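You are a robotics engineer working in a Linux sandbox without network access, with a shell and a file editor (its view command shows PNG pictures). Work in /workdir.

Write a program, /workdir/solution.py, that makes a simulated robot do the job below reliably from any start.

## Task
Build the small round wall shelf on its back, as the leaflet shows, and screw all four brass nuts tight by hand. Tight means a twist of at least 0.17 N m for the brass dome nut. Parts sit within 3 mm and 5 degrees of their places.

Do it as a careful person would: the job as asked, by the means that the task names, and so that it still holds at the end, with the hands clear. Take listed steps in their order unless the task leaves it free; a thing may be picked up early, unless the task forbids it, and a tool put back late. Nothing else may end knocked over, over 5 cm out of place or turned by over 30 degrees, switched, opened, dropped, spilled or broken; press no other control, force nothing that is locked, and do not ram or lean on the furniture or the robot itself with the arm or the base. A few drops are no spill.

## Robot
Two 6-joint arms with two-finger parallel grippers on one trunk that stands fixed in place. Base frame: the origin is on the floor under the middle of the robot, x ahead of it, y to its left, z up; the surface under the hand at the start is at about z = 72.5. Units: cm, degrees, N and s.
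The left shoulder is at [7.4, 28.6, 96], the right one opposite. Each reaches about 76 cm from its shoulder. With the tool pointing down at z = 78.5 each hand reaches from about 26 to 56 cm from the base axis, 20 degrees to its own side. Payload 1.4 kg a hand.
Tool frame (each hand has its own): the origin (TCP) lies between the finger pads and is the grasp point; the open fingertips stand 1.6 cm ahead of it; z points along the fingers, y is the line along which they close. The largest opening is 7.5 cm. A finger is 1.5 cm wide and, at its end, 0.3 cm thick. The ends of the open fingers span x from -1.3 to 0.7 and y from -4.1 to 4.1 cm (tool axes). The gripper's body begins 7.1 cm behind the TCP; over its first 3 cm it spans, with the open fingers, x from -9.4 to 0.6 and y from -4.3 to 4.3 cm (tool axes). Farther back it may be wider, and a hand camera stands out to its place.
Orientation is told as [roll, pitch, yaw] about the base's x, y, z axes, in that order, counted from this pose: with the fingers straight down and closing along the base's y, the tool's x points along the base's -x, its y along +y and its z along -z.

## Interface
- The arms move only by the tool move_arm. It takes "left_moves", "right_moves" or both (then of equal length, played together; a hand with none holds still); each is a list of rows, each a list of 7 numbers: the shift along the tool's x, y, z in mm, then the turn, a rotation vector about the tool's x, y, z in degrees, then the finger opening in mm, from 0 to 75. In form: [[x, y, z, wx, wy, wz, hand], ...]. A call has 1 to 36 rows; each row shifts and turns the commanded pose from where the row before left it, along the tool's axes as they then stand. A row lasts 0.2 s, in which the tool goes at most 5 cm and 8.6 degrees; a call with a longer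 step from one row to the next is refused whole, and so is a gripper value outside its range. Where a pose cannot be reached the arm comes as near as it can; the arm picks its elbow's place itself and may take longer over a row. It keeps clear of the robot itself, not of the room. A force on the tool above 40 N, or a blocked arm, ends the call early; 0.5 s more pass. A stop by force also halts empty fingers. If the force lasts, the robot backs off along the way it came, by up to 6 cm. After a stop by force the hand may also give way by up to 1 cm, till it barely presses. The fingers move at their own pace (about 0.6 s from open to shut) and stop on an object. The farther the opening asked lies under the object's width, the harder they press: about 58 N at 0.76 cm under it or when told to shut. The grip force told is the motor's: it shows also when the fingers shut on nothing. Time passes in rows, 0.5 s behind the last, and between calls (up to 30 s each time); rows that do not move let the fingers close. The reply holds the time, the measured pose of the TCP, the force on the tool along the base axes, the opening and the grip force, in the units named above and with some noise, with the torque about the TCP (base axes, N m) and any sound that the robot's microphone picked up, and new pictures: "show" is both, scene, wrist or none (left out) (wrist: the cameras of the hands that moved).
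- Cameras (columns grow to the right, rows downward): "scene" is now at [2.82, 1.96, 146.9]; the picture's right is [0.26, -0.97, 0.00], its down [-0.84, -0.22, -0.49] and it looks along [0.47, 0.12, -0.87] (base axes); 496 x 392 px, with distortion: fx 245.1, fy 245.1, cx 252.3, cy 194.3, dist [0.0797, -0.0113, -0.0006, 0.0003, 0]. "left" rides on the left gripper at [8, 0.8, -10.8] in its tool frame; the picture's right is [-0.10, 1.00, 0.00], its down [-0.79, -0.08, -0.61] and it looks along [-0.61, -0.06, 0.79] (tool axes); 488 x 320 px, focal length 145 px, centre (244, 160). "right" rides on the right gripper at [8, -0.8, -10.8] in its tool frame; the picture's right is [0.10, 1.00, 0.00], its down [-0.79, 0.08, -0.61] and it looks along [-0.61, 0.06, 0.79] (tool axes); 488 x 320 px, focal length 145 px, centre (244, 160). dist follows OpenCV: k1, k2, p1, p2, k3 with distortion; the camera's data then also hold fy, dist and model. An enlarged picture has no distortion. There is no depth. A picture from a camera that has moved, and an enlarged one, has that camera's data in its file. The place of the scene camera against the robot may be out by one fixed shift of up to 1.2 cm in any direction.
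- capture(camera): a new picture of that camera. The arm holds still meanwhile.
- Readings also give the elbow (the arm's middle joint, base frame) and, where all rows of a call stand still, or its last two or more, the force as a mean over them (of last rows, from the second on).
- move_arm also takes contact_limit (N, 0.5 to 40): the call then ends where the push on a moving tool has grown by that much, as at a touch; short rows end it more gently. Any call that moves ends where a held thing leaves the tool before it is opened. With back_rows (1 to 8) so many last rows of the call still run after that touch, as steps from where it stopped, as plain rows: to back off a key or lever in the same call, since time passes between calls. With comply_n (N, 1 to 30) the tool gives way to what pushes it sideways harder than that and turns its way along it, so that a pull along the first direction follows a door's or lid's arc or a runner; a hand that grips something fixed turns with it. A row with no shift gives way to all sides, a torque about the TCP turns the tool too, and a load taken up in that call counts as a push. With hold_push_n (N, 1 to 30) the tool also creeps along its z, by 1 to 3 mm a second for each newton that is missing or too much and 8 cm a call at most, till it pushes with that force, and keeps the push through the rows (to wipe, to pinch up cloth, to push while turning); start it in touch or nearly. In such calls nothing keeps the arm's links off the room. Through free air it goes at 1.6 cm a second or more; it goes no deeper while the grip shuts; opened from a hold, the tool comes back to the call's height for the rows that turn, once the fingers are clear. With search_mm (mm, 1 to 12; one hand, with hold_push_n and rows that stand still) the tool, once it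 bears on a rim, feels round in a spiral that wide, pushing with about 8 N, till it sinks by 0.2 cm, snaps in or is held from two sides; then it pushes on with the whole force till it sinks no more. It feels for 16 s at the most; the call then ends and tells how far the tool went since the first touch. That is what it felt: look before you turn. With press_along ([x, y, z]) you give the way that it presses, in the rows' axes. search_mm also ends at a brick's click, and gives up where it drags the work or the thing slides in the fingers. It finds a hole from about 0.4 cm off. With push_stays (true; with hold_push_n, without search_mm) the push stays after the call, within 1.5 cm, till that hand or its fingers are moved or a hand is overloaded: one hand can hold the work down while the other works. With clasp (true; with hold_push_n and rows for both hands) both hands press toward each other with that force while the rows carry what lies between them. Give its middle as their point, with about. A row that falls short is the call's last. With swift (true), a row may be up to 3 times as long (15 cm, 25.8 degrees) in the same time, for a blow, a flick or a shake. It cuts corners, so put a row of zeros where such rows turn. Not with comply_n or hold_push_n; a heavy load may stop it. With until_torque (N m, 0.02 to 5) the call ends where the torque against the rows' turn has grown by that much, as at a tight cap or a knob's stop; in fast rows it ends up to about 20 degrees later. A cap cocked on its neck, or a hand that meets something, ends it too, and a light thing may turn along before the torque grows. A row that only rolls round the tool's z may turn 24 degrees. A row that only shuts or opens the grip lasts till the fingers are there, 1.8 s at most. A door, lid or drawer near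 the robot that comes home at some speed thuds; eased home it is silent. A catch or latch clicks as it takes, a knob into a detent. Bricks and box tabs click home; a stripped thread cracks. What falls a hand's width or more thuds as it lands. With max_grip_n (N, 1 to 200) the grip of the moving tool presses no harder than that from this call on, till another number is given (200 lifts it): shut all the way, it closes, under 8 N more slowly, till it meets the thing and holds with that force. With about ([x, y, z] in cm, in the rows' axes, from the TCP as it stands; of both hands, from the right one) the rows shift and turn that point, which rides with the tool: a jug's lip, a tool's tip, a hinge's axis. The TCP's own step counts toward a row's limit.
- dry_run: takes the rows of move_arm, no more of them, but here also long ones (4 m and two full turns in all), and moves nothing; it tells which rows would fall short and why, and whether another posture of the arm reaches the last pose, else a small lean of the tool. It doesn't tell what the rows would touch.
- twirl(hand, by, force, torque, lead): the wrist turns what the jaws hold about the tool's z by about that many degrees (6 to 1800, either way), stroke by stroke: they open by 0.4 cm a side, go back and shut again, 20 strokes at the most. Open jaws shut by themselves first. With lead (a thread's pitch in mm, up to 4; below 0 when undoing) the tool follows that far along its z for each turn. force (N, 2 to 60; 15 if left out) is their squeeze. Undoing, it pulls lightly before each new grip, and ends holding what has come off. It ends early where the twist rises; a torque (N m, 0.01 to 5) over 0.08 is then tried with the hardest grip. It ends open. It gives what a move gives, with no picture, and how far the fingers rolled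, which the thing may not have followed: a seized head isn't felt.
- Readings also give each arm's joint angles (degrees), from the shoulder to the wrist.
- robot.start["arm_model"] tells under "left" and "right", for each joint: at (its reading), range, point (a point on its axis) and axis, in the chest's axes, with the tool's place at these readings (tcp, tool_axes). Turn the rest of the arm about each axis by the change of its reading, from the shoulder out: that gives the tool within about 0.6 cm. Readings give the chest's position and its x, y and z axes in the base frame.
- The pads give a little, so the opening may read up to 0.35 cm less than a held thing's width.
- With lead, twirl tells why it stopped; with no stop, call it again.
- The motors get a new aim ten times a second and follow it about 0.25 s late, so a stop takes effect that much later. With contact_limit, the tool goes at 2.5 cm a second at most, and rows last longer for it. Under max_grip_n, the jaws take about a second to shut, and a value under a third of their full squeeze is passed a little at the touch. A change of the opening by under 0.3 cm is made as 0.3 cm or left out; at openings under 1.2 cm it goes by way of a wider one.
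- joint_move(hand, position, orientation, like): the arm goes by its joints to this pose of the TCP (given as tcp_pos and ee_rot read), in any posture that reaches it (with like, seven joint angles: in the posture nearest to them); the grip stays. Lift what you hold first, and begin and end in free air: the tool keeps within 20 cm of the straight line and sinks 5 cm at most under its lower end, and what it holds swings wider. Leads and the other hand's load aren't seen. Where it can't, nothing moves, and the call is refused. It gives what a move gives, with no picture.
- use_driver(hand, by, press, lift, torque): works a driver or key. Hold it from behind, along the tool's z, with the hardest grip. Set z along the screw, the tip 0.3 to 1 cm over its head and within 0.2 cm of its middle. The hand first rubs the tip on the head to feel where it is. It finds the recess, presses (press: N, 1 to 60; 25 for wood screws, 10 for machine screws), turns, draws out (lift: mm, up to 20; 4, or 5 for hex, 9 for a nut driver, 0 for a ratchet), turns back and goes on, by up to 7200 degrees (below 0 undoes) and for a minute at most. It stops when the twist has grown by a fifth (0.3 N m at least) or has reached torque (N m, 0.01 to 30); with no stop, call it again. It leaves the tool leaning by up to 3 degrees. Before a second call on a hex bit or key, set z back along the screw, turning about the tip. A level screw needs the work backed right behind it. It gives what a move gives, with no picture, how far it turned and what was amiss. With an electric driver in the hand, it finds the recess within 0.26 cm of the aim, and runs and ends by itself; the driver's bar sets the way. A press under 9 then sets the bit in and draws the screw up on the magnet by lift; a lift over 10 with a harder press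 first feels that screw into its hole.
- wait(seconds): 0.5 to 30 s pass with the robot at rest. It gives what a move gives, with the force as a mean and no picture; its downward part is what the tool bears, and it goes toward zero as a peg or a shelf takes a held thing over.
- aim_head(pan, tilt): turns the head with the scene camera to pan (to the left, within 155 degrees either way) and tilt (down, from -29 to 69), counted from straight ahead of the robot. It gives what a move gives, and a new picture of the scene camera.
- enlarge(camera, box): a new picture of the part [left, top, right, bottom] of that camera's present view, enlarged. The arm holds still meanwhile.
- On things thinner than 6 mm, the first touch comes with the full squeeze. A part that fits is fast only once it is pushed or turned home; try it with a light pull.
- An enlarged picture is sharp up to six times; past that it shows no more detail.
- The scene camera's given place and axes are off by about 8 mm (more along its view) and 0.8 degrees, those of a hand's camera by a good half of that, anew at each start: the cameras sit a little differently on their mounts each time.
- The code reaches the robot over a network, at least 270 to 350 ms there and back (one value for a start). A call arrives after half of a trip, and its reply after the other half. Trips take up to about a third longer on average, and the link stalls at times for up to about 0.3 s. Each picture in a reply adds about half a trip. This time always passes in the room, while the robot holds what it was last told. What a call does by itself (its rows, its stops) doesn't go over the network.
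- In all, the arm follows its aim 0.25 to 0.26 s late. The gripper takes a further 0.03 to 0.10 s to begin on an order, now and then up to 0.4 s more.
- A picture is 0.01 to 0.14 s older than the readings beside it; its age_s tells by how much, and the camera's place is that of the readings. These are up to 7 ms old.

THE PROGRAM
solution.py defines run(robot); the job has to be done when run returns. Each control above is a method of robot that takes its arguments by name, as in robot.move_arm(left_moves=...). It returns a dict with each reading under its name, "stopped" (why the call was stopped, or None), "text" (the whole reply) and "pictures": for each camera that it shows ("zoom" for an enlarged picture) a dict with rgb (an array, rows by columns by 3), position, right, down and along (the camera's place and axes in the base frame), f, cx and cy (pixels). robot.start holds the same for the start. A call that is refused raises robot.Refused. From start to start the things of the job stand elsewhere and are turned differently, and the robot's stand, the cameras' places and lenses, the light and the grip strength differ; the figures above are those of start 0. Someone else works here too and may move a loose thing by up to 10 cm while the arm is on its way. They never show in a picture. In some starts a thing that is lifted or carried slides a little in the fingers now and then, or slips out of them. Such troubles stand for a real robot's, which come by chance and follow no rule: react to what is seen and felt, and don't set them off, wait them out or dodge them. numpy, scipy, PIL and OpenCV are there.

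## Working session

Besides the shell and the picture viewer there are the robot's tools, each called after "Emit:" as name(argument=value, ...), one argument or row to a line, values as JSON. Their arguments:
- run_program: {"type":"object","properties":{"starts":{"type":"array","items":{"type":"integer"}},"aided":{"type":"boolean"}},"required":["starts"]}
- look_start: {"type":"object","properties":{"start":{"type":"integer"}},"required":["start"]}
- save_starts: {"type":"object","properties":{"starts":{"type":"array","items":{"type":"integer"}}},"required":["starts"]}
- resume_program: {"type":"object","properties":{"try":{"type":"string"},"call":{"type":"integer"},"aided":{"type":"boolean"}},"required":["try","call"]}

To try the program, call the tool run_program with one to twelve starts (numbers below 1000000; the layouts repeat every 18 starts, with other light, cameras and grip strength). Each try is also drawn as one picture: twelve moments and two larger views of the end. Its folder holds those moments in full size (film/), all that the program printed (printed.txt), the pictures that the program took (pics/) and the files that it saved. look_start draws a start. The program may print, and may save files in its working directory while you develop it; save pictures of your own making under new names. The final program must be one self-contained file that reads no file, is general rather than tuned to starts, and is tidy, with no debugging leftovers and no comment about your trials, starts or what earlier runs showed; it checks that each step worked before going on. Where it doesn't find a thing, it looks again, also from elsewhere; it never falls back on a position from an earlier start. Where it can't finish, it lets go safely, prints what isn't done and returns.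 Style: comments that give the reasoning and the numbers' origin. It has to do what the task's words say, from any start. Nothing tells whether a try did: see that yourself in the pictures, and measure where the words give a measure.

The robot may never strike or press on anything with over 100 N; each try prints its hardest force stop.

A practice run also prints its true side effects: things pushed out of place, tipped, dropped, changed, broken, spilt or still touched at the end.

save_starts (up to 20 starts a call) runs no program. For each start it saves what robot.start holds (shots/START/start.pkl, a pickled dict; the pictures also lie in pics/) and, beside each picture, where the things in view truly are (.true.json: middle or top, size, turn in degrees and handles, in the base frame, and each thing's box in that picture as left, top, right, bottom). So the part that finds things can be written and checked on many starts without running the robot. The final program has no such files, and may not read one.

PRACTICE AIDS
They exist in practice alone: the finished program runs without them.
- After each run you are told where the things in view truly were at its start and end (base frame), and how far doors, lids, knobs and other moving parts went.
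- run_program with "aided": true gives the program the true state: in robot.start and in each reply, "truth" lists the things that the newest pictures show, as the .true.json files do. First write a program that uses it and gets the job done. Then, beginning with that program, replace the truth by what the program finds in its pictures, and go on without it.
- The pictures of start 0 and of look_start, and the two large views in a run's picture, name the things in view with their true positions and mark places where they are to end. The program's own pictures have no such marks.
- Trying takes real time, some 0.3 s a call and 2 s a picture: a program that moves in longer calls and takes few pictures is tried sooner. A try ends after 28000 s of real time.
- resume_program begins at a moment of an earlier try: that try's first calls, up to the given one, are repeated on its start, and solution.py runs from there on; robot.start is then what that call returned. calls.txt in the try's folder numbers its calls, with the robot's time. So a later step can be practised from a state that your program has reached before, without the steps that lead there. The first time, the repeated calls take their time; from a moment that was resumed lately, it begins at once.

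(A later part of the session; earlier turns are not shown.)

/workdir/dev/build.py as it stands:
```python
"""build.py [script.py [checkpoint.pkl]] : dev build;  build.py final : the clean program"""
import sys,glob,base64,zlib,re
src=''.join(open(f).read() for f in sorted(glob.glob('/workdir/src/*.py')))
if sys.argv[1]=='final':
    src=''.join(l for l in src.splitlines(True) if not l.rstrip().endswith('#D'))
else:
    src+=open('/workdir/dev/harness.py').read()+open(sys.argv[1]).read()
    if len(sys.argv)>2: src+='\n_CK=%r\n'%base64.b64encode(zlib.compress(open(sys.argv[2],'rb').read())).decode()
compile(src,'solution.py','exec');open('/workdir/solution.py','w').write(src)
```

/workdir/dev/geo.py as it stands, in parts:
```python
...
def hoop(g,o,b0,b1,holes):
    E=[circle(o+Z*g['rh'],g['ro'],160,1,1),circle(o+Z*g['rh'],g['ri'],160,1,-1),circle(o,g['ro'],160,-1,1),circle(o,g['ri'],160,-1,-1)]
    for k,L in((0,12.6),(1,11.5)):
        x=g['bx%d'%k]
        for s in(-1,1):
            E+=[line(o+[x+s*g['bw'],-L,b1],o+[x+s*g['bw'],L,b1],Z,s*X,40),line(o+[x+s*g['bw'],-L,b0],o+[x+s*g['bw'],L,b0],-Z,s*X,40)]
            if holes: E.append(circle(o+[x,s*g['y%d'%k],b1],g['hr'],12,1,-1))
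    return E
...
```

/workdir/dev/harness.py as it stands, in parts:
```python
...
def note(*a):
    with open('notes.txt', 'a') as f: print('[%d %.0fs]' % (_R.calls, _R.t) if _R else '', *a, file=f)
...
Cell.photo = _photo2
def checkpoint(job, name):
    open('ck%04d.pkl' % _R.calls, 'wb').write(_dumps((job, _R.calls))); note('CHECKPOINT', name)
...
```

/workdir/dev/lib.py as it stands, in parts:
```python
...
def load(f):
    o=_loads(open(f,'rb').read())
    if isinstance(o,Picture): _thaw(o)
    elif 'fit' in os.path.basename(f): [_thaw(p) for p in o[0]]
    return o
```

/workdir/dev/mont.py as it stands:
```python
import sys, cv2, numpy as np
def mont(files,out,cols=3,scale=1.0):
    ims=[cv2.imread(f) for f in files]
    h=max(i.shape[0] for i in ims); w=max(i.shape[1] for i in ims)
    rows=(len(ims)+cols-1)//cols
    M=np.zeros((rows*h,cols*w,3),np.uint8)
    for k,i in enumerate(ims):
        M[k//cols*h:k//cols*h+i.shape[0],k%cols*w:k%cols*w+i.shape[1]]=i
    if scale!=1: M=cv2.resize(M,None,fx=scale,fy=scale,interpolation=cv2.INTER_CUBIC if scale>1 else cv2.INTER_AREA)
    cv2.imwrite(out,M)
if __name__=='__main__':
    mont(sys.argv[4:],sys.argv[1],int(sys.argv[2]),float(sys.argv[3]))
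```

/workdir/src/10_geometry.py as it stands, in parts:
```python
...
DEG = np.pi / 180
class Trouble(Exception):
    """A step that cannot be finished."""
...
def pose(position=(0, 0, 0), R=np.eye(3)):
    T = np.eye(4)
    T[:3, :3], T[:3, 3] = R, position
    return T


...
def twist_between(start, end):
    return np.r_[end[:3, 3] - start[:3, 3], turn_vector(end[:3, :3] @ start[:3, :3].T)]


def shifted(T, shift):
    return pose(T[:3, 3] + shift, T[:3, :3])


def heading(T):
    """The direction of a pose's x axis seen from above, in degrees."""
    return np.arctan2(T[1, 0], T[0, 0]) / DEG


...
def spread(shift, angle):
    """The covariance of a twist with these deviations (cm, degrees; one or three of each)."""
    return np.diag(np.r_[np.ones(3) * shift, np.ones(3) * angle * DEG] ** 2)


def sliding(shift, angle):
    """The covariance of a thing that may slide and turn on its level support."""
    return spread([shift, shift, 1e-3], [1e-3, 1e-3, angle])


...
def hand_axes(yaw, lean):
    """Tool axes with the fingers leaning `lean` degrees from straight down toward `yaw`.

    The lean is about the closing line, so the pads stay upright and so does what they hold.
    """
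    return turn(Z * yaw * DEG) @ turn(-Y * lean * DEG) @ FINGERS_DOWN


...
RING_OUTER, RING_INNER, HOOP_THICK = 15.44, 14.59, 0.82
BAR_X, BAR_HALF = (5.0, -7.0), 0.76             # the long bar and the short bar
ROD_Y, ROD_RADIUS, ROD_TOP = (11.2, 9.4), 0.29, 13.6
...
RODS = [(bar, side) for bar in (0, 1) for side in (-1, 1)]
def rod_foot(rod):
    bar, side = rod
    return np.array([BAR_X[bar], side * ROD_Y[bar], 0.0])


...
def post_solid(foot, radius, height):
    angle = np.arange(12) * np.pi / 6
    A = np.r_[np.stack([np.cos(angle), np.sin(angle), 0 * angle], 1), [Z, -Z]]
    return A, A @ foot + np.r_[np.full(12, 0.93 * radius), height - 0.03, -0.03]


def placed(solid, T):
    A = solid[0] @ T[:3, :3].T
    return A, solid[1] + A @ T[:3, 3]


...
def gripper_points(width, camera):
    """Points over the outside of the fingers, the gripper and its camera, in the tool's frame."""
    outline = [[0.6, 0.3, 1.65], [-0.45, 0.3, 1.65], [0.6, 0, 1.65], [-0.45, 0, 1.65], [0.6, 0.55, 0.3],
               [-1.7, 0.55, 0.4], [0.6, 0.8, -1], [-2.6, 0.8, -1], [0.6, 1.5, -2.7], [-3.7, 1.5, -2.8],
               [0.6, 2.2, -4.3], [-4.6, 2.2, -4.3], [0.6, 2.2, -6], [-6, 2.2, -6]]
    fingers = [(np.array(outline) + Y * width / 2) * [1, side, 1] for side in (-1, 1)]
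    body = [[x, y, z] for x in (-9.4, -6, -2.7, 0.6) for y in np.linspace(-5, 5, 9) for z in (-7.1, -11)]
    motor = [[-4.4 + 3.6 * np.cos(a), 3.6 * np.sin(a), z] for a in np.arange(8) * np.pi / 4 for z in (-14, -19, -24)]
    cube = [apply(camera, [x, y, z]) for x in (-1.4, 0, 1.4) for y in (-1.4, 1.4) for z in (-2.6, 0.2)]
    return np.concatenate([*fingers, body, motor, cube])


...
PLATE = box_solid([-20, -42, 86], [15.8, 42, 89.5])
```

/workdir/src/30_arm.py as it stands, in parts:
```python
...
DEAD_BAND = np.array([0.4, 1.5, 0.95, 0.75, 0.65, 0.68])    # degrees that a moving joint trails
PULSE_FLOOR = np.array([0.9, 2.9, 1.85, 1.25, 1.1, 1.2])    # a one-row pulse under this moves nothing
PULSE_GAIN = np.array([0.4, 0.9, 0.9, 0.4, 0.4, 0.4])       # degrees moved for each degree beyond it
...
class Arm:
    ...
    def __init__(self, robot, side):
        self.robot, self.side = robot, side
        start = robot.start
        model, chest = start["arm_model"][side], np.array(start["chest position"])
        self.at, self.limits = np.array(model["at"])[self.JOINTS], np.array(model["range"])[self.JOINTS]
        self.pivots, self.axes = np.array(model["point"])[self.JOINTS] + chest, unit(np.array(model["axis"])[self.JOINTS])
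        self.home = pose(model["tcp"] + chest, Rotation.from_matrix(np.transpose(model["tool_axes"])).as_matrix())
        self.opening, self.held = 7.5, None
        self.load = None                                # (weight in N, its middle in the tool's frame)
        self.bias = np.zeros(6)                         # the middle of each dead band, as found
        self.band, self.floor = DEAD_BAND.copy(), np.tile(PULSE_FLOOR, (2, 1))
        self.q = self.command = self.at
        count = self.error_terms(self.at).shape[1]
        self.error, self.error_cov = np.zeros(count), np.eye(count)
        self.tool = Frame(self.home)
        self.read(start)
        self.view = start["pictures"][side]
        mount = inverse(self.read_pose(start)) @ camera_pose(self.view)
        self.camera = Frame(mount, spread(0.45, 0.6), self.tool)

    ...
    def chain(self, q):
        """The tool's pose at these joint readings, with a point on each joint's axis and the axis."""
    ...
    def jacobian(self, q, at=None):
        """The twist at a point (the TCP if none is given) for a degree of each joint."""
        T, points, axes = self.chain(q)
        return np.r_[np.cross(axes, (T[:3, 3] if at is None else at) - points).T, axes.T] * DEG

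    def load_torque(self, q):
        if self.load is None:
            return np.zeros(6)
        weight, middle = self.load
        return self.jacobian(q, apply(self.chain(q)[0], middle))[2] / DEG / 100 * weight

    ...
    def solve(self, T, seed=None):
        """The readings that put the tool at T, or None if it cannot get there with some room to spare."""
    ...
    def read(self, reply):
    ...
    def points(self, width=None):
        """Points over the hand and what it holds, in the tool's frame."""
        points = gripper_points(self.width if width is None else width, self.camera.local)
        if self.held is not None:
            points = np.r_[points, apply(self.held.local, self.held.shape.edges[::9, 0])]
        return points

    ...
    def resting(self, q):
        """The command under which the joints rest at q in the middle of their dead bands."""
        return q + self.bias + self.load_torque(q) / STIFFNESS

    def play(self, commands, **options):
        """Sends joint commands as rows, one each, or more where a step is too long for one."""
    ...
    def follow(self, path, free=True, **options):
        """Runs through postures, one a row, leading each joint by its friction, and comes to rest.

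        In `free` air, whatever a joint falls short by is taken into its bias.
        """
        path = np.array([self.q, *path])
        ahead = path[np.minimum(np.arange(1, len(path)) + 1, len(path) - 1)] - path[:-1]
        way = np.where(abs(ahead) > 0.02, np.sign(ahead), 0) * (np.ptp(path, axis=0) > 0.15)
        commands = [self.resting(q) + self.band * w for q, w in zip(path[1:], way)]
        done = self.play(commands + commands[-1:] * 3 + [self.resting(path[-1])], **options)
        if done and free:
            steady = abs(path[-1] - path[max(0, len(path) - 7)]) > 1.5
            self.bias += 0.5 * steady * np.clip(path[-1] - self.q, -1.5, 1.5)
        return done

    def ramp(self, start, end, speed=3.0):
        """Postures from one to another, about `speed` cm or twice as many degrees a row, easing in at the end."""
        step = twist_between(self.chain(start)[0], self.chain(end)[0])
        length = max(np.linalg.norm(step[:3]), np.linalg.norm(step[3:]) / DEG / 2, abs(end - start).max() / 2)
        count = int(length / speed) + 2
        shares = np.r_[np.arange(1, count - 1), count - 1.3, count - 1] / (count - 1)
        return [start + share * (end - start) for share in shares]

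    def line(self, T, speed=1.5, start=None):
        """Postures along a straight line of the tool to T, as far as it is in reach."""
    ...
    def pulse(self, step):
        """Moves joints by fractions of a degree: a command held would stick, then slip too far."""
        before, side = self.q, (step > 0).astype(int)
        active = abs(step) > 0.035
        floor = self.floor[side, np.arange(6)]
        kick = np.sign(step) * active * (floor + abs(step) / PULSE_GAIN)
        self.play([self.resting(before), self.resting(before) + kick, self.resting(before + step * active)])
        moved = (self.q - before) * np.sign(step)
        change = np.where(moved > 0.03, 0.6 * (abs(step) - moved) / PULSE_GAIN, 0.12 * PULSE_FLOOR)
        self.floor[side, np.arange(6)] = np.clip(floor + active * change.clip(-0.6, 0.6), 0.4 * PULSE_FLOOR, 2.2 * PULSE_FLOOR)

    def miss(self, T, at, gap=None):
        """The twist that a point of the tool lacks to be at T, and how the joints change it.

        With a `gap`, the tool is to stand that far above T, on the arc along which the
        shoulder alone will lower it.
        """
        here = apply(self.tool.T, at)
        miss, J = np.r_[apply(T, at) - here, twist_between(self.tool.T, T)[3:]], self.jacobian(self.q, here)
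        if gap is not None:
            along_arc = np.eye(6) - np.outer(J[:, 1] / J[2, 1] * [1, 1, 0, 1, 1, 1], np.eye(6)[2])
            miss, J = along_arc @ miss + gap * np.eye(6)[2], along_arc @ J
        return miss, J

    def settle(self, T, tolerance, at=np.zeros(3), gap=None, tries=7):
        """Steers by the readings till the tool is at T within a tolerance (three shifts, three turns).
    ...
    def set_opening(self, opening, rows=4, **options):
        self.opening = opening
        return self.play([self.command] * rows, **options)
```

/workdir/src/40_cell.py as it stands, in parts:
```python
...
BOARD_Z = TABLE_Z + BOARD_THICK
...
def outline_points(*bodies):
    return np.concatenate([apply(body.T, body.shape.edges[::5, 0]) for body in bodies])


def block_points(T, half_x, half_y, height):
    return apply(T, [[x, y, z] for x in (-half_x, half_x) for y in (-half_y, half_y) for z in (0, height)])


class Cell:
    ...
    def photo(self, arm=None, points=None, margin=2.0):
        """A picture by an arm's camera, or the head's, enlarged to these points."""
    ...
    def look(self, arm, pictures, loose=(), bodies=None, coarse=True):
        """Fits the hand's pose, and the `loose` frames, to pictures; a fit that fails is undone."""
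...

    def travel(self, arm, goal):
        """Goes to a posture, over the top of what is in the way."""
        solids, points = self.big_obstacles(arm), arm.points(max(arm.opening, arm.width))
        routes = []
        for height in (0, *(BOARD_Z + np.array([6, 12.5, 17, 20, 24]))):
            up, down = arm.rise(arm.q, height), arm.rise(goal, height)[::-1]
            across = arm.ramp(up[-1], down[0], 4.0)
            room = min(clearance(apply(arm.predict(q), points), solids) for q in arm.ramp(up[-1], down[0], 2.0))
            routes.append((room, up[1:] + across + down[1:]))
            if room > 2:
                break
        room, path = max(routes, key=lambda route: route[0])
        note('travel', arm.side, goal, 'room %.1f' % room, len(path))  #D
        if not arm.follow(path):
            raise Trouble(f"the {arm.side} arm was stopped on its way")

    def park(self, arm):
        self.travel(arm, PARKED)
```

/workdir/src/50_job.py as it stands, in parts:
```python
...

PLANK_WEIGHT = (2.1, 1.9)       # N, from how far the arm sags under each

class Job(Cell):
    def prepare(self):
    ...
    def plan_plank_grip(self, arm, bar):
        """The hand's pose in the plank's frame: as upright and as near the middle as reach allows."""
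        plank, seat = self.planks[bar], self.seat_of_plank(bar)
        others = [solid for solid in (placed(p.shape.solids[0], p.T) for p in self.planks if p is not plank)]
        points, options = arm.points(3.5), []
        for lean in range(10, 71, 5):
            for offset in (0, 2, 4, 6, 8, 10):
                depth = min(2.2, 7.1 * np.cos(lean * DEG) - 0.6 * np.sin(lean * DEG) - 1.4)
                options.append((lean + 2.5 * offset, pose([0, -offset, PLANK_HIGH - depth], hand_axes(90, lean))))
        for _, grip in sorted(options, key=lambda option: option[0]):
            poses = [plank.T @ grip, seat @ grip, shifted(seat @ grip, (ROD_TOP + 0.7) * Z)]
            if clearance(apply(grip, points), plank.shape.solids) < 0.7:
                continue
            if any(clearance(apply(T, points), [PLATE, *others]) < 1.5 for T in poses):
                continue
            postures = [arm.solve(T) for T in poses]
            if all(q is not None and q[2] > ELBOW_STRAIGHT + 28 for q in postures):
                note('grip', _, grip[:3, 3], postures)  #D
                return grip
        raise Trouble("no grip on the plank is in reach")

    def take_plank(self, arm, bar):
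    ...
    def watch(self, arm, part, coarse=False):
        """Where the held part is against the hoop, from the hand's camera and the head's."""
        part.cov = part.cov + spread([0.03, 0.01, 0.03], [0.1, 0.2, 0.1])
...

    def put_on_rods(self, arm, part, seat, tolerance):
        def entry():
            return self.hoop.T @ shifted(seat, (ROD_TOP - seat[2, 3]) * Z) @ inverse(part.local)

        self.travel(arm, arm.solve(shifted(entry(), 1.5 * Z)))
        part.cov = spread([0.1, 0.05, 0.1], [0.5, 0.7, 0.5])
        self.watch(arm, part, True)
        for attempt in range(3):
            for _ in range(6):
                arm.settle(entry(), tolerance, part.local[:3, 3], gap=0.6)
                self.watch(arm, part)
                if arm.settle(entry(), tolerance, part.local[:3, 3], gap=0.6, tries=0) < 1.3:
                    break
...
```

```bash
cd /workdir; cat > dev/s2.py <<'E'
def dev_run(robot, j):
    a = j.right; p = j.planks[0]; E = np.eye(6)
    a.bias = np.array([.1, -.35, -.2, 1.9, .75, -.18])
    a.follow(a.ramp(a.q, a.q - 2.5 * E[1]), free=False)
    base = a.resting(a.q); j.watch(a, p)
    def vis():
        a.tool.cov = spread(.3, .5); pts = outline_points(p, j.hoop)
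        _fit([j.photo(a, pts, 1), j.photo(None, pts, 1)], j.things, [a.tool], j.things, False); return p.T
    T = vis(); Tr = a.chain(a.q)[0] @ p.local
    for jn, s in ((3, 2), (4, 2), (3, -2), (4, -2), (3, 2), (5, 2), (3, -2), (5, -2), (2, 1.5), (2, -1.5), (0, 1), (0, -1)):
        q = a.q; a.play([base + s * E[jn], base]); q1 = a.q
        a.read(robot.wait(seconds=.5)); q2 = a.q; a.read(robot.wait(seconds=.5))
        T1 = vis(); Tr1 = a.chain(a.q)[0] @ p.local
        note('j%d %+d' % (jn + 1, s), q1 - q, (q2 - q)[1:4], (a.q - q)[1:4], 'read', (Tr1 - Tr)[:3, 3], 'seen', (T1 - T)[:3, 3]); T, Tr = T1, Tr1
E
python3 dev/build.py dev/s2.py runs/013_start0/ck0045.pkl
```

```text
(no output)
```

Emit:
resume_program(
  try="013_start0",
  call=45,
)

```text
start 0: the program ran to its end; ended at 145 s after 65 calls; force stops 0; side effects: hoop long is still touched; picture: runs/015_start0/film.png
truly, at the start (base frame, cm): front hoop middle [45.5, 43.0, 75.6], turned -90.0 degrees; long drilled plank middle [45.5, -18.5, 78.4], turned 180.0 degrees; short drilled plank middle [45.5, -12.0, 78.4], turned 180.0 degrees; white spacer middle [32.6, -21.6, 73.9], turned 126.0 degrees; white spacer middle [55.9, -26.4, 73.9], turned 21.0 degrees; white spacer middle [61.1, -24.9, 73.9], turned -155.0 degrees; white spacer middle [46.6, -22.1, 73.9], turned 16.0 degrees; brass dome nut middle [37.8, -23.6, 74.2], turned 25.0 degrees; brass dome nut middle [42.0, -30.5, 74.2], turned 90.0 degrees; brass dome nut middle [49.0, -30.5, 74.2], turned 90.0 degrees; brass dome nut middle [56.0, -30.5, 74.2], turned 90.0 degrees; back hoop middle [45.5, 9.0, 80.2], turned -90.0 degrees; hoop shelf job board middle [45.5, 13.0, 74.0], turned -90.0 degrees
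truly, at the end (base frame, cm): front hoop middle [45.5, 43.0, 75.6], turned -90.0 degrees; long drilled plank middle [50.6, 9.1, 94.8], turned -89.0 degrees; short drilled plank middle [45.5, -12.0, 78.4], turned -180.0 degrees; white spacer middle [32.6, -21.6, 73.9], turned 126.0 degrees; white spacer middle [55.9, -26.4, 73.9], turned 21.0 degrees; white spacer middle [61.1, -24.9, 73.9], turned -155.0 degrees; white spacer middle [46.6, -22.1, 73.9], turned 16.0 degrees; brass dome nut middle [37.8, -23.6, 74.2], turned 25.0 degrees; brass dome nut middle [56.0, -30.5, 74.2], turned 90.0 degrees; back hoop middle [45.5, 9.0, 80.2], turned -90.0 degrees; hoop shelf job board middle [45.5, 13.0, 74.0], turned -90.0 degrees; orange t-shirt middle [76.8, 2.4, 75.7], its own corners (two of the hem, then the upper outer ends) [[68.9, 2.0, 72.6], [76.1, 2.8, 72.6], [81.7, -7.4, 72.6], [71.3, 10.1, 72.6]], the middle of its top edge [85.2, 0.2, 73.0], 21% lying open
```

```bash
cd /workdir; cat runs/015*/notes.txt | grep -v fit
```

```text
[55 86s] j4 +2 [ 0.02 -0.02  0.11  0.31  0.02 -0.02] [-0.03  0.11  0.31] [-0.02  0.11  0.31] read [-0.16 -0.09 -0.12] seen [-0.15 -0.09 -0.04]
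[60 91s] j5 +2 [-0.04 -0.   -0.03 -0.02  0.31  0.02] [-0.01 -0.03 -0.02] [-0.01 -0.04 -0.02] read [ 0.13 -0.09 -0.  ] seen [ 0.1  -0.07 -0.02]
[65 96s] j4 -2 [ 0.05  0.01 -0.06 -0.06  0.01 -0.01] [-0.   -0.05 -0.04] [-0.   -0.05 -0.04] read [0.01 0.05 0.04] seen [0.03 0.02 0.02]
[70 102s] j5 -2 [ 0.01 -0.01  0.   -0.   -0.21  0.03] [-0.07  0.09 -0.04] [-0.06  0.09 -0.03] read [-0.09  0.05  0.04] seen [-0.08  0.05  0.03]
[75 107s] j4 +2 [ 0.03 -0.07  0.22  0.1   0.   -0.02] [-0.05  0.11  0.16] [-0.03  0.06  0.16] read [-0.1  -0.03 -0.05] seen [-0.06 -0.02  0.03]
[80 112s] j6 +2 [-0.01 -0.01 -0.08  0.    0.01  0.31] [-0.01 -0.1   0.01] [-0.02 -0.11 -0.  ] read [0.01 0.02 0.08] seen [-0.01  0.02  0.05]
[85 118s] j4 -2 [-0.02  0.04 -0.14 -0.44 -0.01 -0.02] [ 0.04 -0.14 -0.44] [ 0.03 -0.13 -0.43] read [0.23 0.12 0.16] seen [0.21 0.14 0.12]
[90 123s] j6 -2 [-0.04 -0.01  0.06 -0.06 -0.   -0.81] [-0.02  0.05 -0.06] [-0.02  0.05 -0.05] read [ 0.16 -0.03  0.02] seen [0.14 0.   0.03]
[95 128s] j3 +1 [ 0.08 -0.02  0.26 -0.02  0.02  0.03] [0.   0.19 0.01] [-0.    0.18  0.01] read [-0.13  0.03 -0.12] seen [-0.08 -0.04 -0.11]
[100 134s] j3 -1 [-0.01 -0.03 -0.12  0.03  0.05  0.02] [-0.01 -0.15  0.04] [-0.01 -0.16  0.02] read [0.06 0.02 0.11] seen [0.06 0.04 0.11]
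[105 139s] j1 +1 [ 0.06  0.02 -0.11  0.06  0.03 -0.01] [ 0.02 -0.11  0.06] [ 0.02 -0.12  0.07] read [-0.02  0.05  0.04] seen [-0.1   0.1   0.02]
[110 144s] j1 -1 [-0.05  0.01 -0.    0.01 -0.02  0.01] [ 0.01 -0.01 -0.  ] [ 0.01 -0.   -0.01] read [ 0.01 -0.02 -0.01] seen [ 0.07 -0.11 -0.02]
```

```bash
cd /workdir; python3 - <<'E'
s=open('src/30_arm.py').read()
s=s.replace("self.band, self.floor = DEAD_BAND.copy(), np.tile(PULSE_FLOOR, (2, 1))","self.band, self.floor = DEAD_BAND.copy(), PULSE_FLOOR.copy()")
a=s.index("        if done and free:");b=s.index("    def ramp")
s=s[:a]+'''        dlog(self, path, way[-1], commands[-1], free)  #D
        if done and free:
            short = np.clip(path[-1] - self.q, -1.5, 1.5)
            self.bias += 0.55 * short
            self.band = np.clip(self.band + 0.12 * short * way[-1], 0.6 * DEAD_BAND, 1.8 * DEAD_BAND)
        return done

'''+s[b:]
s=s.replace('''        way = np.where(abs(ahead) > 0.02, np.sign(ahead), 0) * (np.ptp(path, axis=0) > 0.15)
''','''        way = np.where(abs(ahead) > 0.01, np.sign(ahead), 0) * (np.ptp(path, axis=0) > 0.15)
''')
a=s.index("        before, side = self.q");b=s.index("    def miss")
s=s[:a]+'''        before, way = self.q, np.sign(step) * (abs(step) > 0.035)
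        kick = way * (self.floor + abs(step) / PULSE_GAIN)
        self.play([self.resting(before), self.resting(before) + kick, self.resting(before + step * abs(way))])
        moved = (self.q - before) * way
        lack = np.where(moved > 0.05, (abs(step) - moved) / PULSE_GAIN, 0.25 + abs(step)).clip(-1, 1)
        self.bias += 0.45 * lack * way
        self.floor = np.clip(self.floor + 0.2 * lack * abs(way), 0.6 * PULSE_FLOOR, 1.8 * PULSE_FLOOR)

'''+s[b:]
open('src/30_arm.py','w').write(s)

s=open('src/10_geometry.py').read()
s=s.replace("for x in (-1.4, 0, 1.4) for y in (-1.4, 1.4) for z in (-2.6, 0.2)]","for x in (-1.4, 0, 1.4) for y in (-1.4, 0, 1.4) for z in (-2.6, -1.2, 0.2)]")
open('src/10_geometry.py','w').write(s)

s=open('src/40_cell.py').read()
s=s.replace('''    def travel(self''','''    def near_obstacles(self, but):
        """What a hand at work keeps clear of; rods are thickened so that they cannot slip between its points."""
        solids = [PLATE] + [placed(post_solid(rod_foot(rod), 0.8, ROD_TOP + 0.2), self.hoop.T) for rod in RODS]
        return solids + [placed(solid, thing.T) for thing in self.things for solid in thing.shape.solids
                         if thing is not but and thing is not self.board]

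    def travel(self''')
open('src/40_cell.py','w').write(s)

s=open('src/50_job.py').read()
s=s.replace("PLANK_WEIGHT = (2.1, 1.9)","PLANK_WEIGHT = (1.7, 1.55)")
s=s.replace("        others = [solid for solid in (placed(p.shape.solids[0], p.T) for p in self.planks if p is not plank)]\n","        others = self.near_obstacles(plank)\n")
s=s.replace("[PLATE, *others]) < 1.5","others) < 0.8")
s=s.replace("range(10, 71, 5)","range(10, 76, 5)")
a=s.index("        self.travel(arm, arm.solve(shifted(entry(), 1.5 * Z)))")
s=s[:a]+'''        def height():
            return part.T[2, 3] - BOARD_Z - ROD_TOP

        above = arm.solve(shifted(entry(), 0.7 * Z))
        self.travel(arm, above - 2 * np.eye(6)[1])
        part.cov = spread([0.1, 0.05, 0.1], [0.5, 0.7, 0.5])
        self.watch(arm, part, True)
        # A rock of every joint both ways finds the middles of their dead bands under this load.
        above = arm.solve(shifted(entry(), 0.7 * Z), arm.q) - 1.2 * np.eye(6)[1]
        rock = 1.5 * np.array([1, -1, -1, -1, 1, 1])
        for goal in (above + rock, above):
            arm.follow(arm.ramp(arm.q, goal))
        for attempt in range(8):
            for _ in range(5):
                arm.settle(entry(), tolerance, part.local[:3, 3], gap=0.45)
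                self.watch(arm, part)
                if arm.settle(entry(), tolerance, part.local[:3, 3], gap=0.45, tries=0) < 1.4:
                    break
            note('pre', arm.miss(entry(), part.local[:3, 3], 0.45)[0] / [1, 1, 1, DEG, DEG, DEG], 'bias', arm.bias)  #D
            step = -(height() + 1.1) / arm.jacobian(arm.q, part.T[:3, 3])[2, 1] * np.eye(6)[1]
            start = arm.q
            arm.follow([start + step * k / 4 for k in range(1, 5)], free=False)
            self.watch(arm, part)
            note('DIP', attempt, arm.q - start, 'rel', twist_between(entry() @ part.local, part.T) / [1, 1, 1, DEG, DEG, DEG])  #D
            if height() < -0.35:
                break
            arm.follow(arm.ramp(arm.q, start), free=False)
        else:
            raise Trouble("it does not go on")
        for share in (0.35, 0.75, 1.04, 1.06):
            goal = shifted(entry(), -share * (ROD_TOP - seat[2, 3]) * Z)
            arm.follow(arm.line(goal, 0.7)[0], free=False)
            self.hoop.cov = self.hoop.cov + sliding(0.2, 0.5)
            self.watch(arm, part, True)
            note('rel', twist_between(self.hoop.T @ seat, part.T) / [1, 1, 1, DEG, DEG, DEG], 'hoop', self.hoop.T[:3, 3], heading(self.hoop.T))  #D
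            if part.T[2, 3] - BOARD_Z - seat[2, 3] < 0.2:
                break

    def let_go(self, arm, opening):
        arm.load = arm.held = None
        arm.play([arm.resting(arm.q)] * 2)
        arm.set_opening(opening)

    def fit_plank(self, bar):
        arm, plank, seat = self.right, self.planks[bar], pose([BAR_X[bar], 0, HOOP_THICK])
        self.take_plank(arm, bar)
        self.put_on_rods(arm, plank, seat, (0.04, 0.04, 0.22, 0.8, 0.8, 0.2))
        self.let_go(arm, 4.5)
        plank.parent, plank.local = self.hoop, seat
'''
open('src/50_job.py','w').write(s)
s=open('dev/harness.py').read()
s=s.replace("def checkpoint(","""def dlog(a, path, way, cmd, free):
    if _R: _pk.dump((a.side, path[0], path[-1], way, cmd, a.q, a.load_torque(a.q), a.load, free, path[max(0, len(path) - 5)]), open('follow.pkl', 'ab'))
def checkpoint(""")
open('dev/harness.py','w').write(s)
s=open('dev/build.py').read()
s=s.replace("""src+='\\n_CK=%r\\n'%base64.b64encode(zlib.compress(open(sys.argv[2],'rb').read())).decode()""","""src+='\\n_CK=%r\\n'%base64.b64encode(zlib.compress(open(sys.argv[2],'rb').read())).decode()""")
E
cat > dev/s1.py <<'E'
def dev_run(robot, j):
    j = Job(robot); j.prepare(); checkpoint(j, 'survey')
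    j.fit_plank(0); checkpoint(j, 'long'); j.fit_plank(1); checkpoint(j, 'short')
    a = j.right; c = j.hoop.T[:3, 3]
    j.park(a); j.photo(None, block_points(shifted(j.hoop.T, [0, -31, 0]), 20, 13, 1), 0); checkpoint(j, 'parked')
    j.travel(a, a.solve(pose([c[0] - 2, c[1] - 30, 86], hand_axes(0, 5)))); j.look(a, [j.photo(a)])
E
python3 dev/build.py dev/s1.py
```

```text
(no output)
```

Emit:
run_program(
  starts=[0,1,6,11,16],
)

```text
start 0: the program ran to its end; ended at 176 s after 101 calls; force stops 0; side effects: none; picture: runs/016_start0/film.png
truly, at the start (base frame, cm): front hoop middle [45.5, 43.0, 75.6], turned -90.0 degrees; long drilled plank middle [45.5, -18.5, 78.4], turned 180.0 degrees; short drilled plank middle [45.5, -12.0, 78.4], turned 180.0 degrees; white spacer middle [32.6, -21.6, 73.9], turned 126.0 degrees; white spacer middle [55.9, -26.4, 73.9], turned 21.0 degrees; white spacer middle [61.1, -24.9, 73.9], turned -155.0 degrees; white spacer middle [46.6, -22.1, 73.9], turned 16.0 degrees; brass dome nut middle [37.8, -23.6, 74.2], turned 25.0 degrees; brass dome nut middle [42.0, -30.5, 74.2], turned 90.0 degrees; brass dome nut middle [49.0, -30.5, 74.2], turned 90.0 degrees; brass dome nut middle [56.0, -30.5, 74.2], turned 90.0 degrees; back hoop middle [45.5, 9.0, 80.2], turned -90.0 degrees; hoop shelf job board middle [45.5, 13.0, 74.0], turned -90.0 degrees
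truly, at the end (base frame, cm): front hoop middle [45.5, 43.0, 75.6], turned -90.0 degrees; long drilled plank middle [50.4, 9.0, 79.3], turned -90.0 degrees; short drilled plank middle [38.4, 8.9, 79.3], turned -90.0 degrees; white spacer middle [32.6, -21.6, 73.9], turned 126.0 degrees; white spacer middle [46.6, -22.1, 73.9], turned 16.0 degrees; brass dome nut middle [37.8, -23.6, 74.2], turned 25.0 degrees; brass dome nut middle [42.0, -30.5, 74.2], turned 90.0 degrees; brass dome nut middle [49.0, -30.5, 74.2], turned 90.0 degrees; brass dome nut middle [56.0, -30.5, 74.2], turned 90.0 degrees; back hoop middle [45.4, 8.9, 80.2], turned -90.0 degrees; checked duster middle [76.5, -22.7, 74.6], its own corners [[74.1, -24.3, 72.6], [79.2, -14.0, 72.6], [79.1, -18.6, 76.9], [67.9, -33.7, 72.6]], 21% lying open; hoop shelf job board middle [45.5, 13.0, 74.0], turned -90.0 degrees; orange t-shirt middle [76.8, 2.4, 75.7], its own corners (two of the hem, then the upper outer ends) [[68.9, 2.0, 72.6], [76.1, 2.8, 72.6], [81.7, -7.4, 72.6], [71.3, 10.1, 72.6]], the middle of its top edge [85.2, 0.2, 73.0], 21% lying open

start 1: the program ran to its end; ended at 202 s after 129 calls; force stops 0; side effects: none; picture: runs/016_start1/film.png
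truly, at the start (base frame, cm): front hoop middle [50.5, 38.0, 75.6], turned -90.0 degrees; long drilled plank middle [50.5, -23.5, 78.4], turned 180.0 degrees; short drilled plank middle [50.5, -17.0, 78.4], turned 180.0 degrees; white spacer middle [34.3, -35.4, 73.9], turned 166.0 degrees; white spacer middle [39.9, -27.5, 73.9], turned -7.0 degrees; white spacer middle [43.2, -29.9, 73.9], turned -178.0 degrees; brass dome nut middle [41.4, -33.5, 74.2], turned -86.0 degrees; brass dome nut middle [49.7, -35.2, 74.2], turned -176.0 degrees; brass dome nut middle [54.0, -35.5, 74.2], turned 90.0 degrees; brass dome nut middle [60.7, -33.7, 74.2], turned 61.0 degrees; back hoop middle [50.5, 4.0, 80.2], turned -90.0 degrees; hoop shelf job board middle [50.5, 8.0, 74.0], turned -90.0 degrees
truly, at the end (base frame, cm): front hoop middle [50.5, 38.0, 75.6], turned -90.0 degrees; long drilled plank middle [55.6, 3.9, 79.3], turned -89.0 degrees; short drilled plank middle [43.6, 3.7, 79.3], turned -89.0 degrees; white spacer middle [34.3, -35.4, 73.9], turned 166.0 degrees; white spacer middle [39.9, -27.5, 73.9], turned -6.0 degrees; white spacer middle [43.2, -29.9, 73.9], turned -178.0 degrees; brass dome nut middle [41.4, -33.5, 74.2], turned -86.0 degrees; brass dome nut middle [49.7, -35.2, 74.2], turned -176.0 degrees; brass dome nut middle [54.0, -35.5, 74.2], turned 90.0 degrees; brass dome nut middle [60.7, -33.7, 74.2], turned 61.0 degrees; back hoop middle [50.6, 3.9, 80.2], turned -89.0 degrees; checked duster middle [81.5, -27.7, 74.6], its own corners [[79.1, -29.3, 72.6], [84.2, -19.0, 72.6], [84.1, -23.6, 76.9], [72.9, -38.7, 72.6]], 21% lying open; hoop shelf job board middle [50.5, 8.0, 74.0], turned -90.0 degrees; orange t-shirt middle [81.8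, -2.6, 75.7], its own corners (two of the hem, then the upper outer ends) [[73.9, -3.0, 72.6], [81.1, -2.2, 72.6], [86.7, -12.4, 72.6], [76.3, 5.1, 72.6]], the middle of its top edge [90.2, -4.8, 73.0], 21% lying open

start 6: the program ran to its end; ended at 32 s after 19 calls; force stops 0; side effects: none; picture: runs/016_start6/film.png
truly, at the start (base frame, cm): front hoop middle [50.5, 43.0, 75.6], turned -90.0 degrees; long drilled plank middle [50.5, -18.5, 78.4], turned 180.0 degrees; short drilled plank middle [50.5, -12.0, 78.4], turned 180.0 degrees; white spacer middle [32.3, -19.4, 73.0], turned -117.0 degrees; white spacer middle [54.8, -25.6, 73.9], turned 13.0 degrees; white spacer middle [39.7, -21.5, 73.9], turned 92.0 degrees; white spacer middle [64.6, -23.9, 73.9], turned 63.0 degrees; brass dome nut middle [34.0, -29.2, 74.2], turned 14.0 degrees; brass dome nut middle [47.2, -25.4, 74.2], turned 84.0 degrees; brass dome nut middle [54.0, -30.5, 74.2], turned 90.0 degrees; brass dome nut middle [61.0, -30.5, 74.2], turned 90.0 degrees; back hoop middle [50.5, 9.0, 80.2], turned -90.0 degrees; hoop shelf job board middle [50.5, 13.0, 74.0], turned -90.0 degrees
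truly, at the end (base frame, cm): front hoop middle [50.5, 43.0, 75.6], turned -90.0 degrees; long drilled plank middle [50.5, -18.5, 78.4], turned 180.0 degrees; short drilled plank middle [50.5, -12.0, 78.4], turned 180.0 degrees; white spacer middle [32.3, -19.4, 73.0], turned -117.0 degrees; white spacer middle [54.8, -25.6, 73.9], turned 13.0 degrees; white spacer middle [39.7, -21.5, 73.9], turned 92.0 degrees; white spacer middle [64.6, -23.9, 73.9], turned 63.0 degrees; brass dome nut middle [34.0, -29.2, 74.2], turned 14.0 degrees; brass dome nut middle [47.2, -25.4, 74.2], turned 84.0 degrees; brass dome nut middle [54.0, -30.5, 74.2], turned 90.0 degrees; brass dome nut middle [61.0, -30.5, 74.2], turned 90.0 degrees; back hoop middle [50.5, 9.0, 80.2], turned -90.0 degrees; hoop shelf job board middle [50.5, 13.0, 74.0], turned -90.0 degrees; checked duster middle [81.5, -22.7, 74.6], its own corners [[79.1, -24.3, 72.6], [84.2, -14.0, 72.6], [84.1, -18.6, 76.9], [72.9, -33.7, 72.6]], 21% lying open; orange t-shirt middle [81.8, 2.4, 75.7], its own corners (two of the hem, then the upper outer ends) [[73.9, 2.0, 72.6], [81.1, 2.8, 72.6], [86.7, -7.4, 72.6], [76.3, 10.1, 72.6]], the middle of its top edge [90.2, 0.2, 73.0], 21% lying open
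Traceback (most recent call last):
  File "solution.py", line 1247, in run
    try: dev_run(_R, job)
         ~~~~~~~^^^^^^^^^
  File "solution.py", line 1251, in dev_run
    j.fit_plank(0); checkpoint(j, 'long'); j.fit_plank(1); checkpoint(j, 'short')
    ~~~~~~~~~~~^^^
  File "solution.py", line 1167, in fit_plank
    self.take_plank(arm, bar)
    ~~~~~~~~~~~~~~~^^^^^^^^^^
  File "solution.py", line 1094, in take_plank
    grip = self.plan_plank_grip(arm, bar)
  File "solution.py", line 1083, in plan_plank_grip
    raise Trouble("no grip on the plank is in reach")
<run_path>.Trouble: no grip on the plank is in reach

start 11: the program ran to its end; ended at 183 s after 117 calls; force stops 0; side effects: none; picture: runs/016_start11/film.png
truly, at the start (base frame, cm): front hoop middle [35.5, 33.0, 75.6], turned -90.0 degrees; long drilled plank middle [35.5, -28.5, 78.4], turned 180.0 degrees; short drilled plank middle [35.5, -22.0, 78.4], turned 180.0 degrees; white spacer middle [20.2, -32.1, 73.9], turned 100.0 degrees; white spacer middle [41.0, -31.5, 73.9], turned 1.0 degrees; white spacer middle [36.4, -32.8, 73.9], turned -104.0 degrees; brass dome nut middle [27.5, -37.4, 74.2], turned -79.0 degrees; brass dome nut middle [32.0, -40.5, 74.2], turned 90.0 degrees; brass dome nut middle [38.1, -40.6, 74.2], turned -123.0 degrees; brass dome nut middle [42.8, -39.5, 74.2], turned -176.0 degrees; back hoop middle [35.5, -1.0, 80.2], turned -90.0 degrees; hoop shelf job board middle [35.5, 3.0, 74.0], turned -90.0 degrees; orange t-shirt middle [66.8, -7.6, 75.7], its own corners (two of the hem, then the upper outer ends) [[58.9, -8.0, 72.6], [66.1, -7.2, 72.6], [71.7, -17.4, 72.6], [61.3, 0.1, 72.6]], the middle of its top edge [75.2, -9.8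, 73.0], 21% lying open
truly, at the end (base frame, cm): front hoop middle [35.5, 33.0, 75.6], turned -90.0 degrees; long drilled plank middle [40.4, -1.0, 79.3], turned -90.0 degrees; short drilled plank middle [28.4, -1.1, 79.3], turned -90.0 degrees; white spacer middle [20.2, -32.1, 73.9], turned 100.0 degrees; white spacer middle [41.0, -31.5, 73.9], turned 1.0 degrees; white spacer middle [36.4, -32.8, 73.9], turned -103.0 degrees; brass dome nut middle [27.5, -37.4, 74.2], turned -79.0 degrees; brass dome nut middle [32.0, -40.5, 74.2], turned 90.0 degrees; brass dome nut middle [38.1, -40.6, 74.2], turned -123.0 degrees; brass dome nut middle [42.8, -39.5, 74.2], turned -176.0 degrees; back hoop middle [35.5, -1.0, 80.2], turned -90.0 degrees; checked duster middle [66.5, -32.7, 74.6], its own corners [[64.1, -34.3, 72.6], [69.2, -24.0, 72.6], [69.1, -28.6, 76.9], [57.9, -43.7, 72.6]], 21% lying open; hoop shelf job board middle [35.5, 3.0, 74.0], turned -90.0 degrees; dragonfly plaque middle [47.5, 80.0, 76.9], turned -94.0 degrees; orange t-shirt middle [66.8, -7.6, 75.7], its own corners (two of the hem, then the upper outer ends) [[58.9, -8.0, 72.6], [66.1, -7.2, 72.6], [71.7, -17.4, 72.6], [61.3, 0.1, 72.6]], the middle of its top edge [75.2, -9.8, 73.0], 21% lying open

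start 16: the program ran to its end; ended at 179 s after 114 calls; force stops 0; side effects: none; picture: runs/016_start16/film.png
truly, at the start (base frame, cm): front hoop middle [35.5, 48.0, 75.6], turned -90.0 degrees; long drilled plank middle [35.5, -13.5, 78.4], turned -180.0 degrees; short drilled plank middle [35.5, -7.0, 78.4], turned -180.0 degrees; white spacer middle [35.9, -19.2, 73.9], turned 83.0 degrees; white spacer middle [22.3, -16.6, 73.9], turned -66.0 degrees; white spacer middle [43.8, -20.2, 73.9], turned -87.0 degrees; brass dome nut middle [17.7, -20.3, 73.9], turned -25.0 degrees; brass dome nut middle [32.0, -25.5, 74.2], turned 90.0 degrees; brass dome nut middle [39.0, -25.5, 74.2], turned 90.0 degrees; brass dome nut middle [45.6, -24.2, 74.2], turned 126.0 degrees; back hoop middle [35.5, 14.0, 80.2], turned -90.0 degrees; hoop shelf job board middle [35.5, 18.0, 74.0], turned -90.0 degrees; checked duster middle [66.5, -17.7, 74.6], its own corners [[64.1, -19.3, 72.6], [69.2, -9.0, 72.6], [69.1, -13.6, 76.9], [57.9, -28.7, 72.6]], 21% lying open
truly, at the end (base frame, cm): front hoop middle [35.5, 48.0, 75.6], turned -90.0 degrees; long drilled plank middle [40.5, 14.1, 79.3], turned -90.0 degrees; short drilled plank middle [28.4, 14.0, 79.3], turned -90.0 degrees; white spacer middle [35.9, -19.2, 73.9], turned 83.0 degrees; white spacer middle [22.3, -16.6, 73.9], turned -66.0 degrees; white spacer middle [45.3, -16.6, 73.9], turned -116.0 degrees; brass dome nut middle [17.7, -20.2, 73.9], turned -25.0 degrees; brass dome nut middle [32.0, -25.5, 74.2], turned 90.0 degrees; brass dome nut middle [39.0, -25.5, 74.2], turned 90.0 degrees; brass dome nut middle [45.6, -24.2, 74.2], turned 126.0 degrees; back hoop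 middle [35.5, 14.0, 80.2], turned -90.0 degrees; checked duster middle [66.5, -17.7, 74.6], its own corners [[64.1, -19.3, 72.6], [69.2, -9.0, 72.6], [69.1, -13.6, 76.9], [57.9, -28.7, 72.6]], 21% lying open; hoop shelf job board middle [35.5, 18.0, 74.0], turned -90.0 degrees; orange t-shirt middle [66.8, 7.4, 75.7], its own corners (two of the hem, then the upper outer ends) [[58.9, 7.0, 72.6], [66.1, 7.8, 72.6], [71.7, -2.4, 72.6], [61.3, 15.1, 72.6]], the middle of its top edge [75.2, 5.2, 73.0], 21% lying open
```

```bash
cd /workdir; for s in 0 1 6 11 16; do echo == $s; grep -E 'DIP|pre|grip [0-9]|CHECK' runs/016_start$s/notes.txt | cut -c1-150; done
```

```text
== 0
[17 22s] CHECKPOINT survey
[19 32s] grip 55.0 [ 0.  -2.   7.8] [array([ 23.41,  17.31, 143.16, -31.12, 107.89,  15.18]), array([ 32.03,  55.09,  68.32,  21.5 ,  49.35, -46.13]),
[48 80s] pre [ 0.01 -0.01  0.06 -0.34  0.22 -0.01] bias [ 0.09 -0.25 -0.18  0.72  0.27  0.1 ]
[51 84s] DIP 0 [ 0.    1.16  0.17 -0.12 -0.03  0.  ] rel [-0.11 -0.05 -0.77  0.07  0.4   0.04]
[62 102s] CHECKPOINT long
[64 108s] grip 25.0 [ 0.  -2.   7.8] [array([ 27.73,  30.63, 104.41,  23.68,  99.5 ,  25.84]), array([ 48.82,  46.78,  73.67,  40.16,  76.48, -39.91])
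[83 140s] pre [-0.03  0.01  0.09 -0.38  0.01  0.03] bias [ 0.02 -0.18 -0.36  0.81  0.06 -0.12]
[86 144s] DIP 0 [ 0.    1.17  0.21 -0.12 -0.02  0.01] rel [-0.07 -0.11 -0.65 -0.16  0.53  0.02]
[97 162s] CHECKPOINT short
[99 170s] CHECKPOINT parked
== 1
[17 20s] CHECKPOINT survey
[19 29s] grip 80.0 [ 0.   -2.   10.14] [array([ 13.34,  31.23, 149.38, -74.88, 102.69,   2.46]), array([ 19.06,  59.55,  72.45,  -2.1 ,  23.9 , -37.85
[46 76s] pre [ 0.04 -0.05  0.06  0.37  0.04  0.07] bias [ 0.02 -0.8   0.79  0.16  0.38  0.01]
[49 79s] DIP 0 [-0.03  0.7   0.27 -0.35  0.02  0.07] rel [-0.06  0.03 -0.36 -0.44  0.12 -0.08]
[63 99s] CHECKPOINT long
[65 106s] grip 30.0 [0.  0.  7.8] [array([17.9 , 35.7 , 99.92, 15.97, 98.81, 14.63]), array([ 37.32,  48.58,  72.88,  39.4 ,  64.58, -48.76]), array([
[111 170s] pre [ 0.05  0.03 -0.03  0.24  0.21 -0.02] bias [ 0.01 -0.84  0.29  0.01  0.11  0.26]
[114 173s] DIP 0 [-0.01  1.09 -0.07 -0.03  0.02  0.  ] rel [-0.07 -0.06 -0.39 -0.5   0.11  0.01]
[125 190s] CHECKPOINT short
[127 197s] CHECKPOINT parked
== 6
[17 21s] CHECKPOINT survey
== 11
[17 21s] CHECKPOINT survey
[19 30s] grip 15.0 [ 0.  -2.   7.8] [array([  2.84,  12.97, 130.21,  25.52,  89.76,   3.19]), array([ 38.82,  43.95,  78.71,  49.65,  81.24, -50.24]),
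[62 89s] pre [-0.01 -0.03  0.07 -0.55 -0.04  0.15] bias [ 0.12 -0.6   0.15  0.18 -0.12 -0.06]
[65 93s] DIP 0 [-0.05  1.42  0.11 -0.11 -0.01 -0.1 ] rel [-0.06 -0.04 -0.69  0.02  0.66 -0.05]
[76 110s] CHECKPOINT long
[78 116s] grip 10.0 [0.  0.  7.8] [array([ 14.35,  18.52, 122.81,  27.72,  92.11,  14.75]), array([ 53.88,  28.46, 105.22,  36.32,  82.85, -35.04]), a
[99 151s] pre [-0.   -0.01  0.08 -0.09  0.68 -0.04] bias [-0.06 -0.5   0.17  0.07 -0.02 -0.03]
[102 154s] DIP 0 [ 0.13  1.74  0.03 -0.02  0.05  0.01] rel [-0.1  -0.11 -0.63 -0.72 -0.07  0.05]
[113 172s] CHECKPOINT short
[115 178s] CHECKPOINT parked
== 16
[17 21s] CHECKPOINT survey
[19 30s] grip 40.0 [ 0.  -2.   7.8] [array([ 39.6 ,   8.41, 141.49,  -1.27, 111.71,  29.78]), array([ 48.04,  50.27,  71.16,  29.11,  67.37, -40.19]),
[55 81s] pre [-0.04 -0.02 -0.08 -0.47  0.54 -0.02] bias [-0.02 -0.37 -0.04  0.94  0.18  0.34]
[58 85s] DIP 0 [ 0.04  1.51  0.01 -0.06 -0.01  0.03] rel [-0.05 -0.07 -0.86 -0.19  0.07 -0.03]
[69 102s] CHECKPOINT long
[71 107s] grip 25.0 [ 0.  -6.   7.8] [array([ 44.75,  22.4 , 116.18,  31.28,  97.37,  40.21]), array([ 62.04,  43.79,  78.44,  45.27,  85.38, -31.76])
[95 144s] pre [ 0.04 -0.    0.14  0.43  0.11 -0.06] bias [-0.07 -0.63  0.64  0.14  0.01 -0.17]
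[98 148s] DIP 0 [ 0.05  1.07 -0.02  0.01  0.01 -0.04] rel [-0.08 -0.08 -0.54 -0.98  0.23  0.06]
[109 164s] CHECKPOINT short
[112 173s] CHECKPOINT parked
```

```bash
cd /workdir; python3 - <<'E'
import json,glob
for i in range(18):
    seen={}
    for f in glob.glob(f'shots/{i}/pics/*.true.json'):
        for t in json.load(open(f))['things']: seen[(t['name'],tuple(t['centre']))]=t
    h=[k[1] for k in seen if k[0]=='back hoop'][0]
    print(i,h[:2],len([k for k in seen if 'spacer' in k[0]]),len([k for k in seen if 'nut' in k[0]]),[(k,t['tilt']) for k,t in seen.items() if ('spacer' in k[0] or 'nut' in k[0]) and (t['tilt']>1 or k[1][0]<h[0]-16 or k[1][0]>h[0]+15.5)])
E
python3 dev/mont.py dev/m.png 4 0.8 $(for s in 0 1 11 16; do ls runs/016_start$s/pics/*zoom.png | tail -2 | head -1; done; for s in 0 1 11 16; do ls runs/016_start$s/pics/*zoom.png | tail -1; done) && echo ok
```

```text
0 (45.5, 9.0) 4 4 [(('white spacer', (61.1, -24.9, 73.9)), 0)]
1 (50.5, 4.0) 3 4 [(('white spacer', (34.3, -35.4, 73.9)), 0)]
2 (50.5, 4.0) 3 4 [(('white spacer', (31.9, -25.1, 73.2)), 90)]
3 (40.5, 4.0) 4 4 [(('white spacer', (56.5, -32.0, 73.9)), 0), (('white spacer', (22.6, -31.2, 73.2)), 90)]
4 (35.5, 9.0) 4 4 []
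5 (40.5, 9.0) 4 4 []
6 (50.5, 9.0) 4 4 [(('white spacer', (32.3, -19.4, 73.0)), 0), (('brass dome nut', (34.0, -29.2, 74.2)), 0)]
7 (35.5, 9.0) 4 4 []
8 (40.5, 4.0) 2 4 [(('white spacer', (56.5, -32.3, 73.9)), 0)]
9 (45.5, 4.0) 2 4 []
10 (35.5, 9.0) 4 4 []
11 (35.5, -1.0) 3 4 []
12 (50.5, 9.0) 4 4 []
13 (40.5, 9.0) 3 4 [(('white spacer', (24.1, -23.5, 73.9)), 0)]
14 (45.5, -1.0) 2 4 []
15 (35.5, 4.0) 4 4 []
16 (35.5, 14.0) 3 4 [(('brass dome nut', (17.7, -20.3, 73.9)), 38)]
17 (45.5, 9.0) 2 4 []
ok
```

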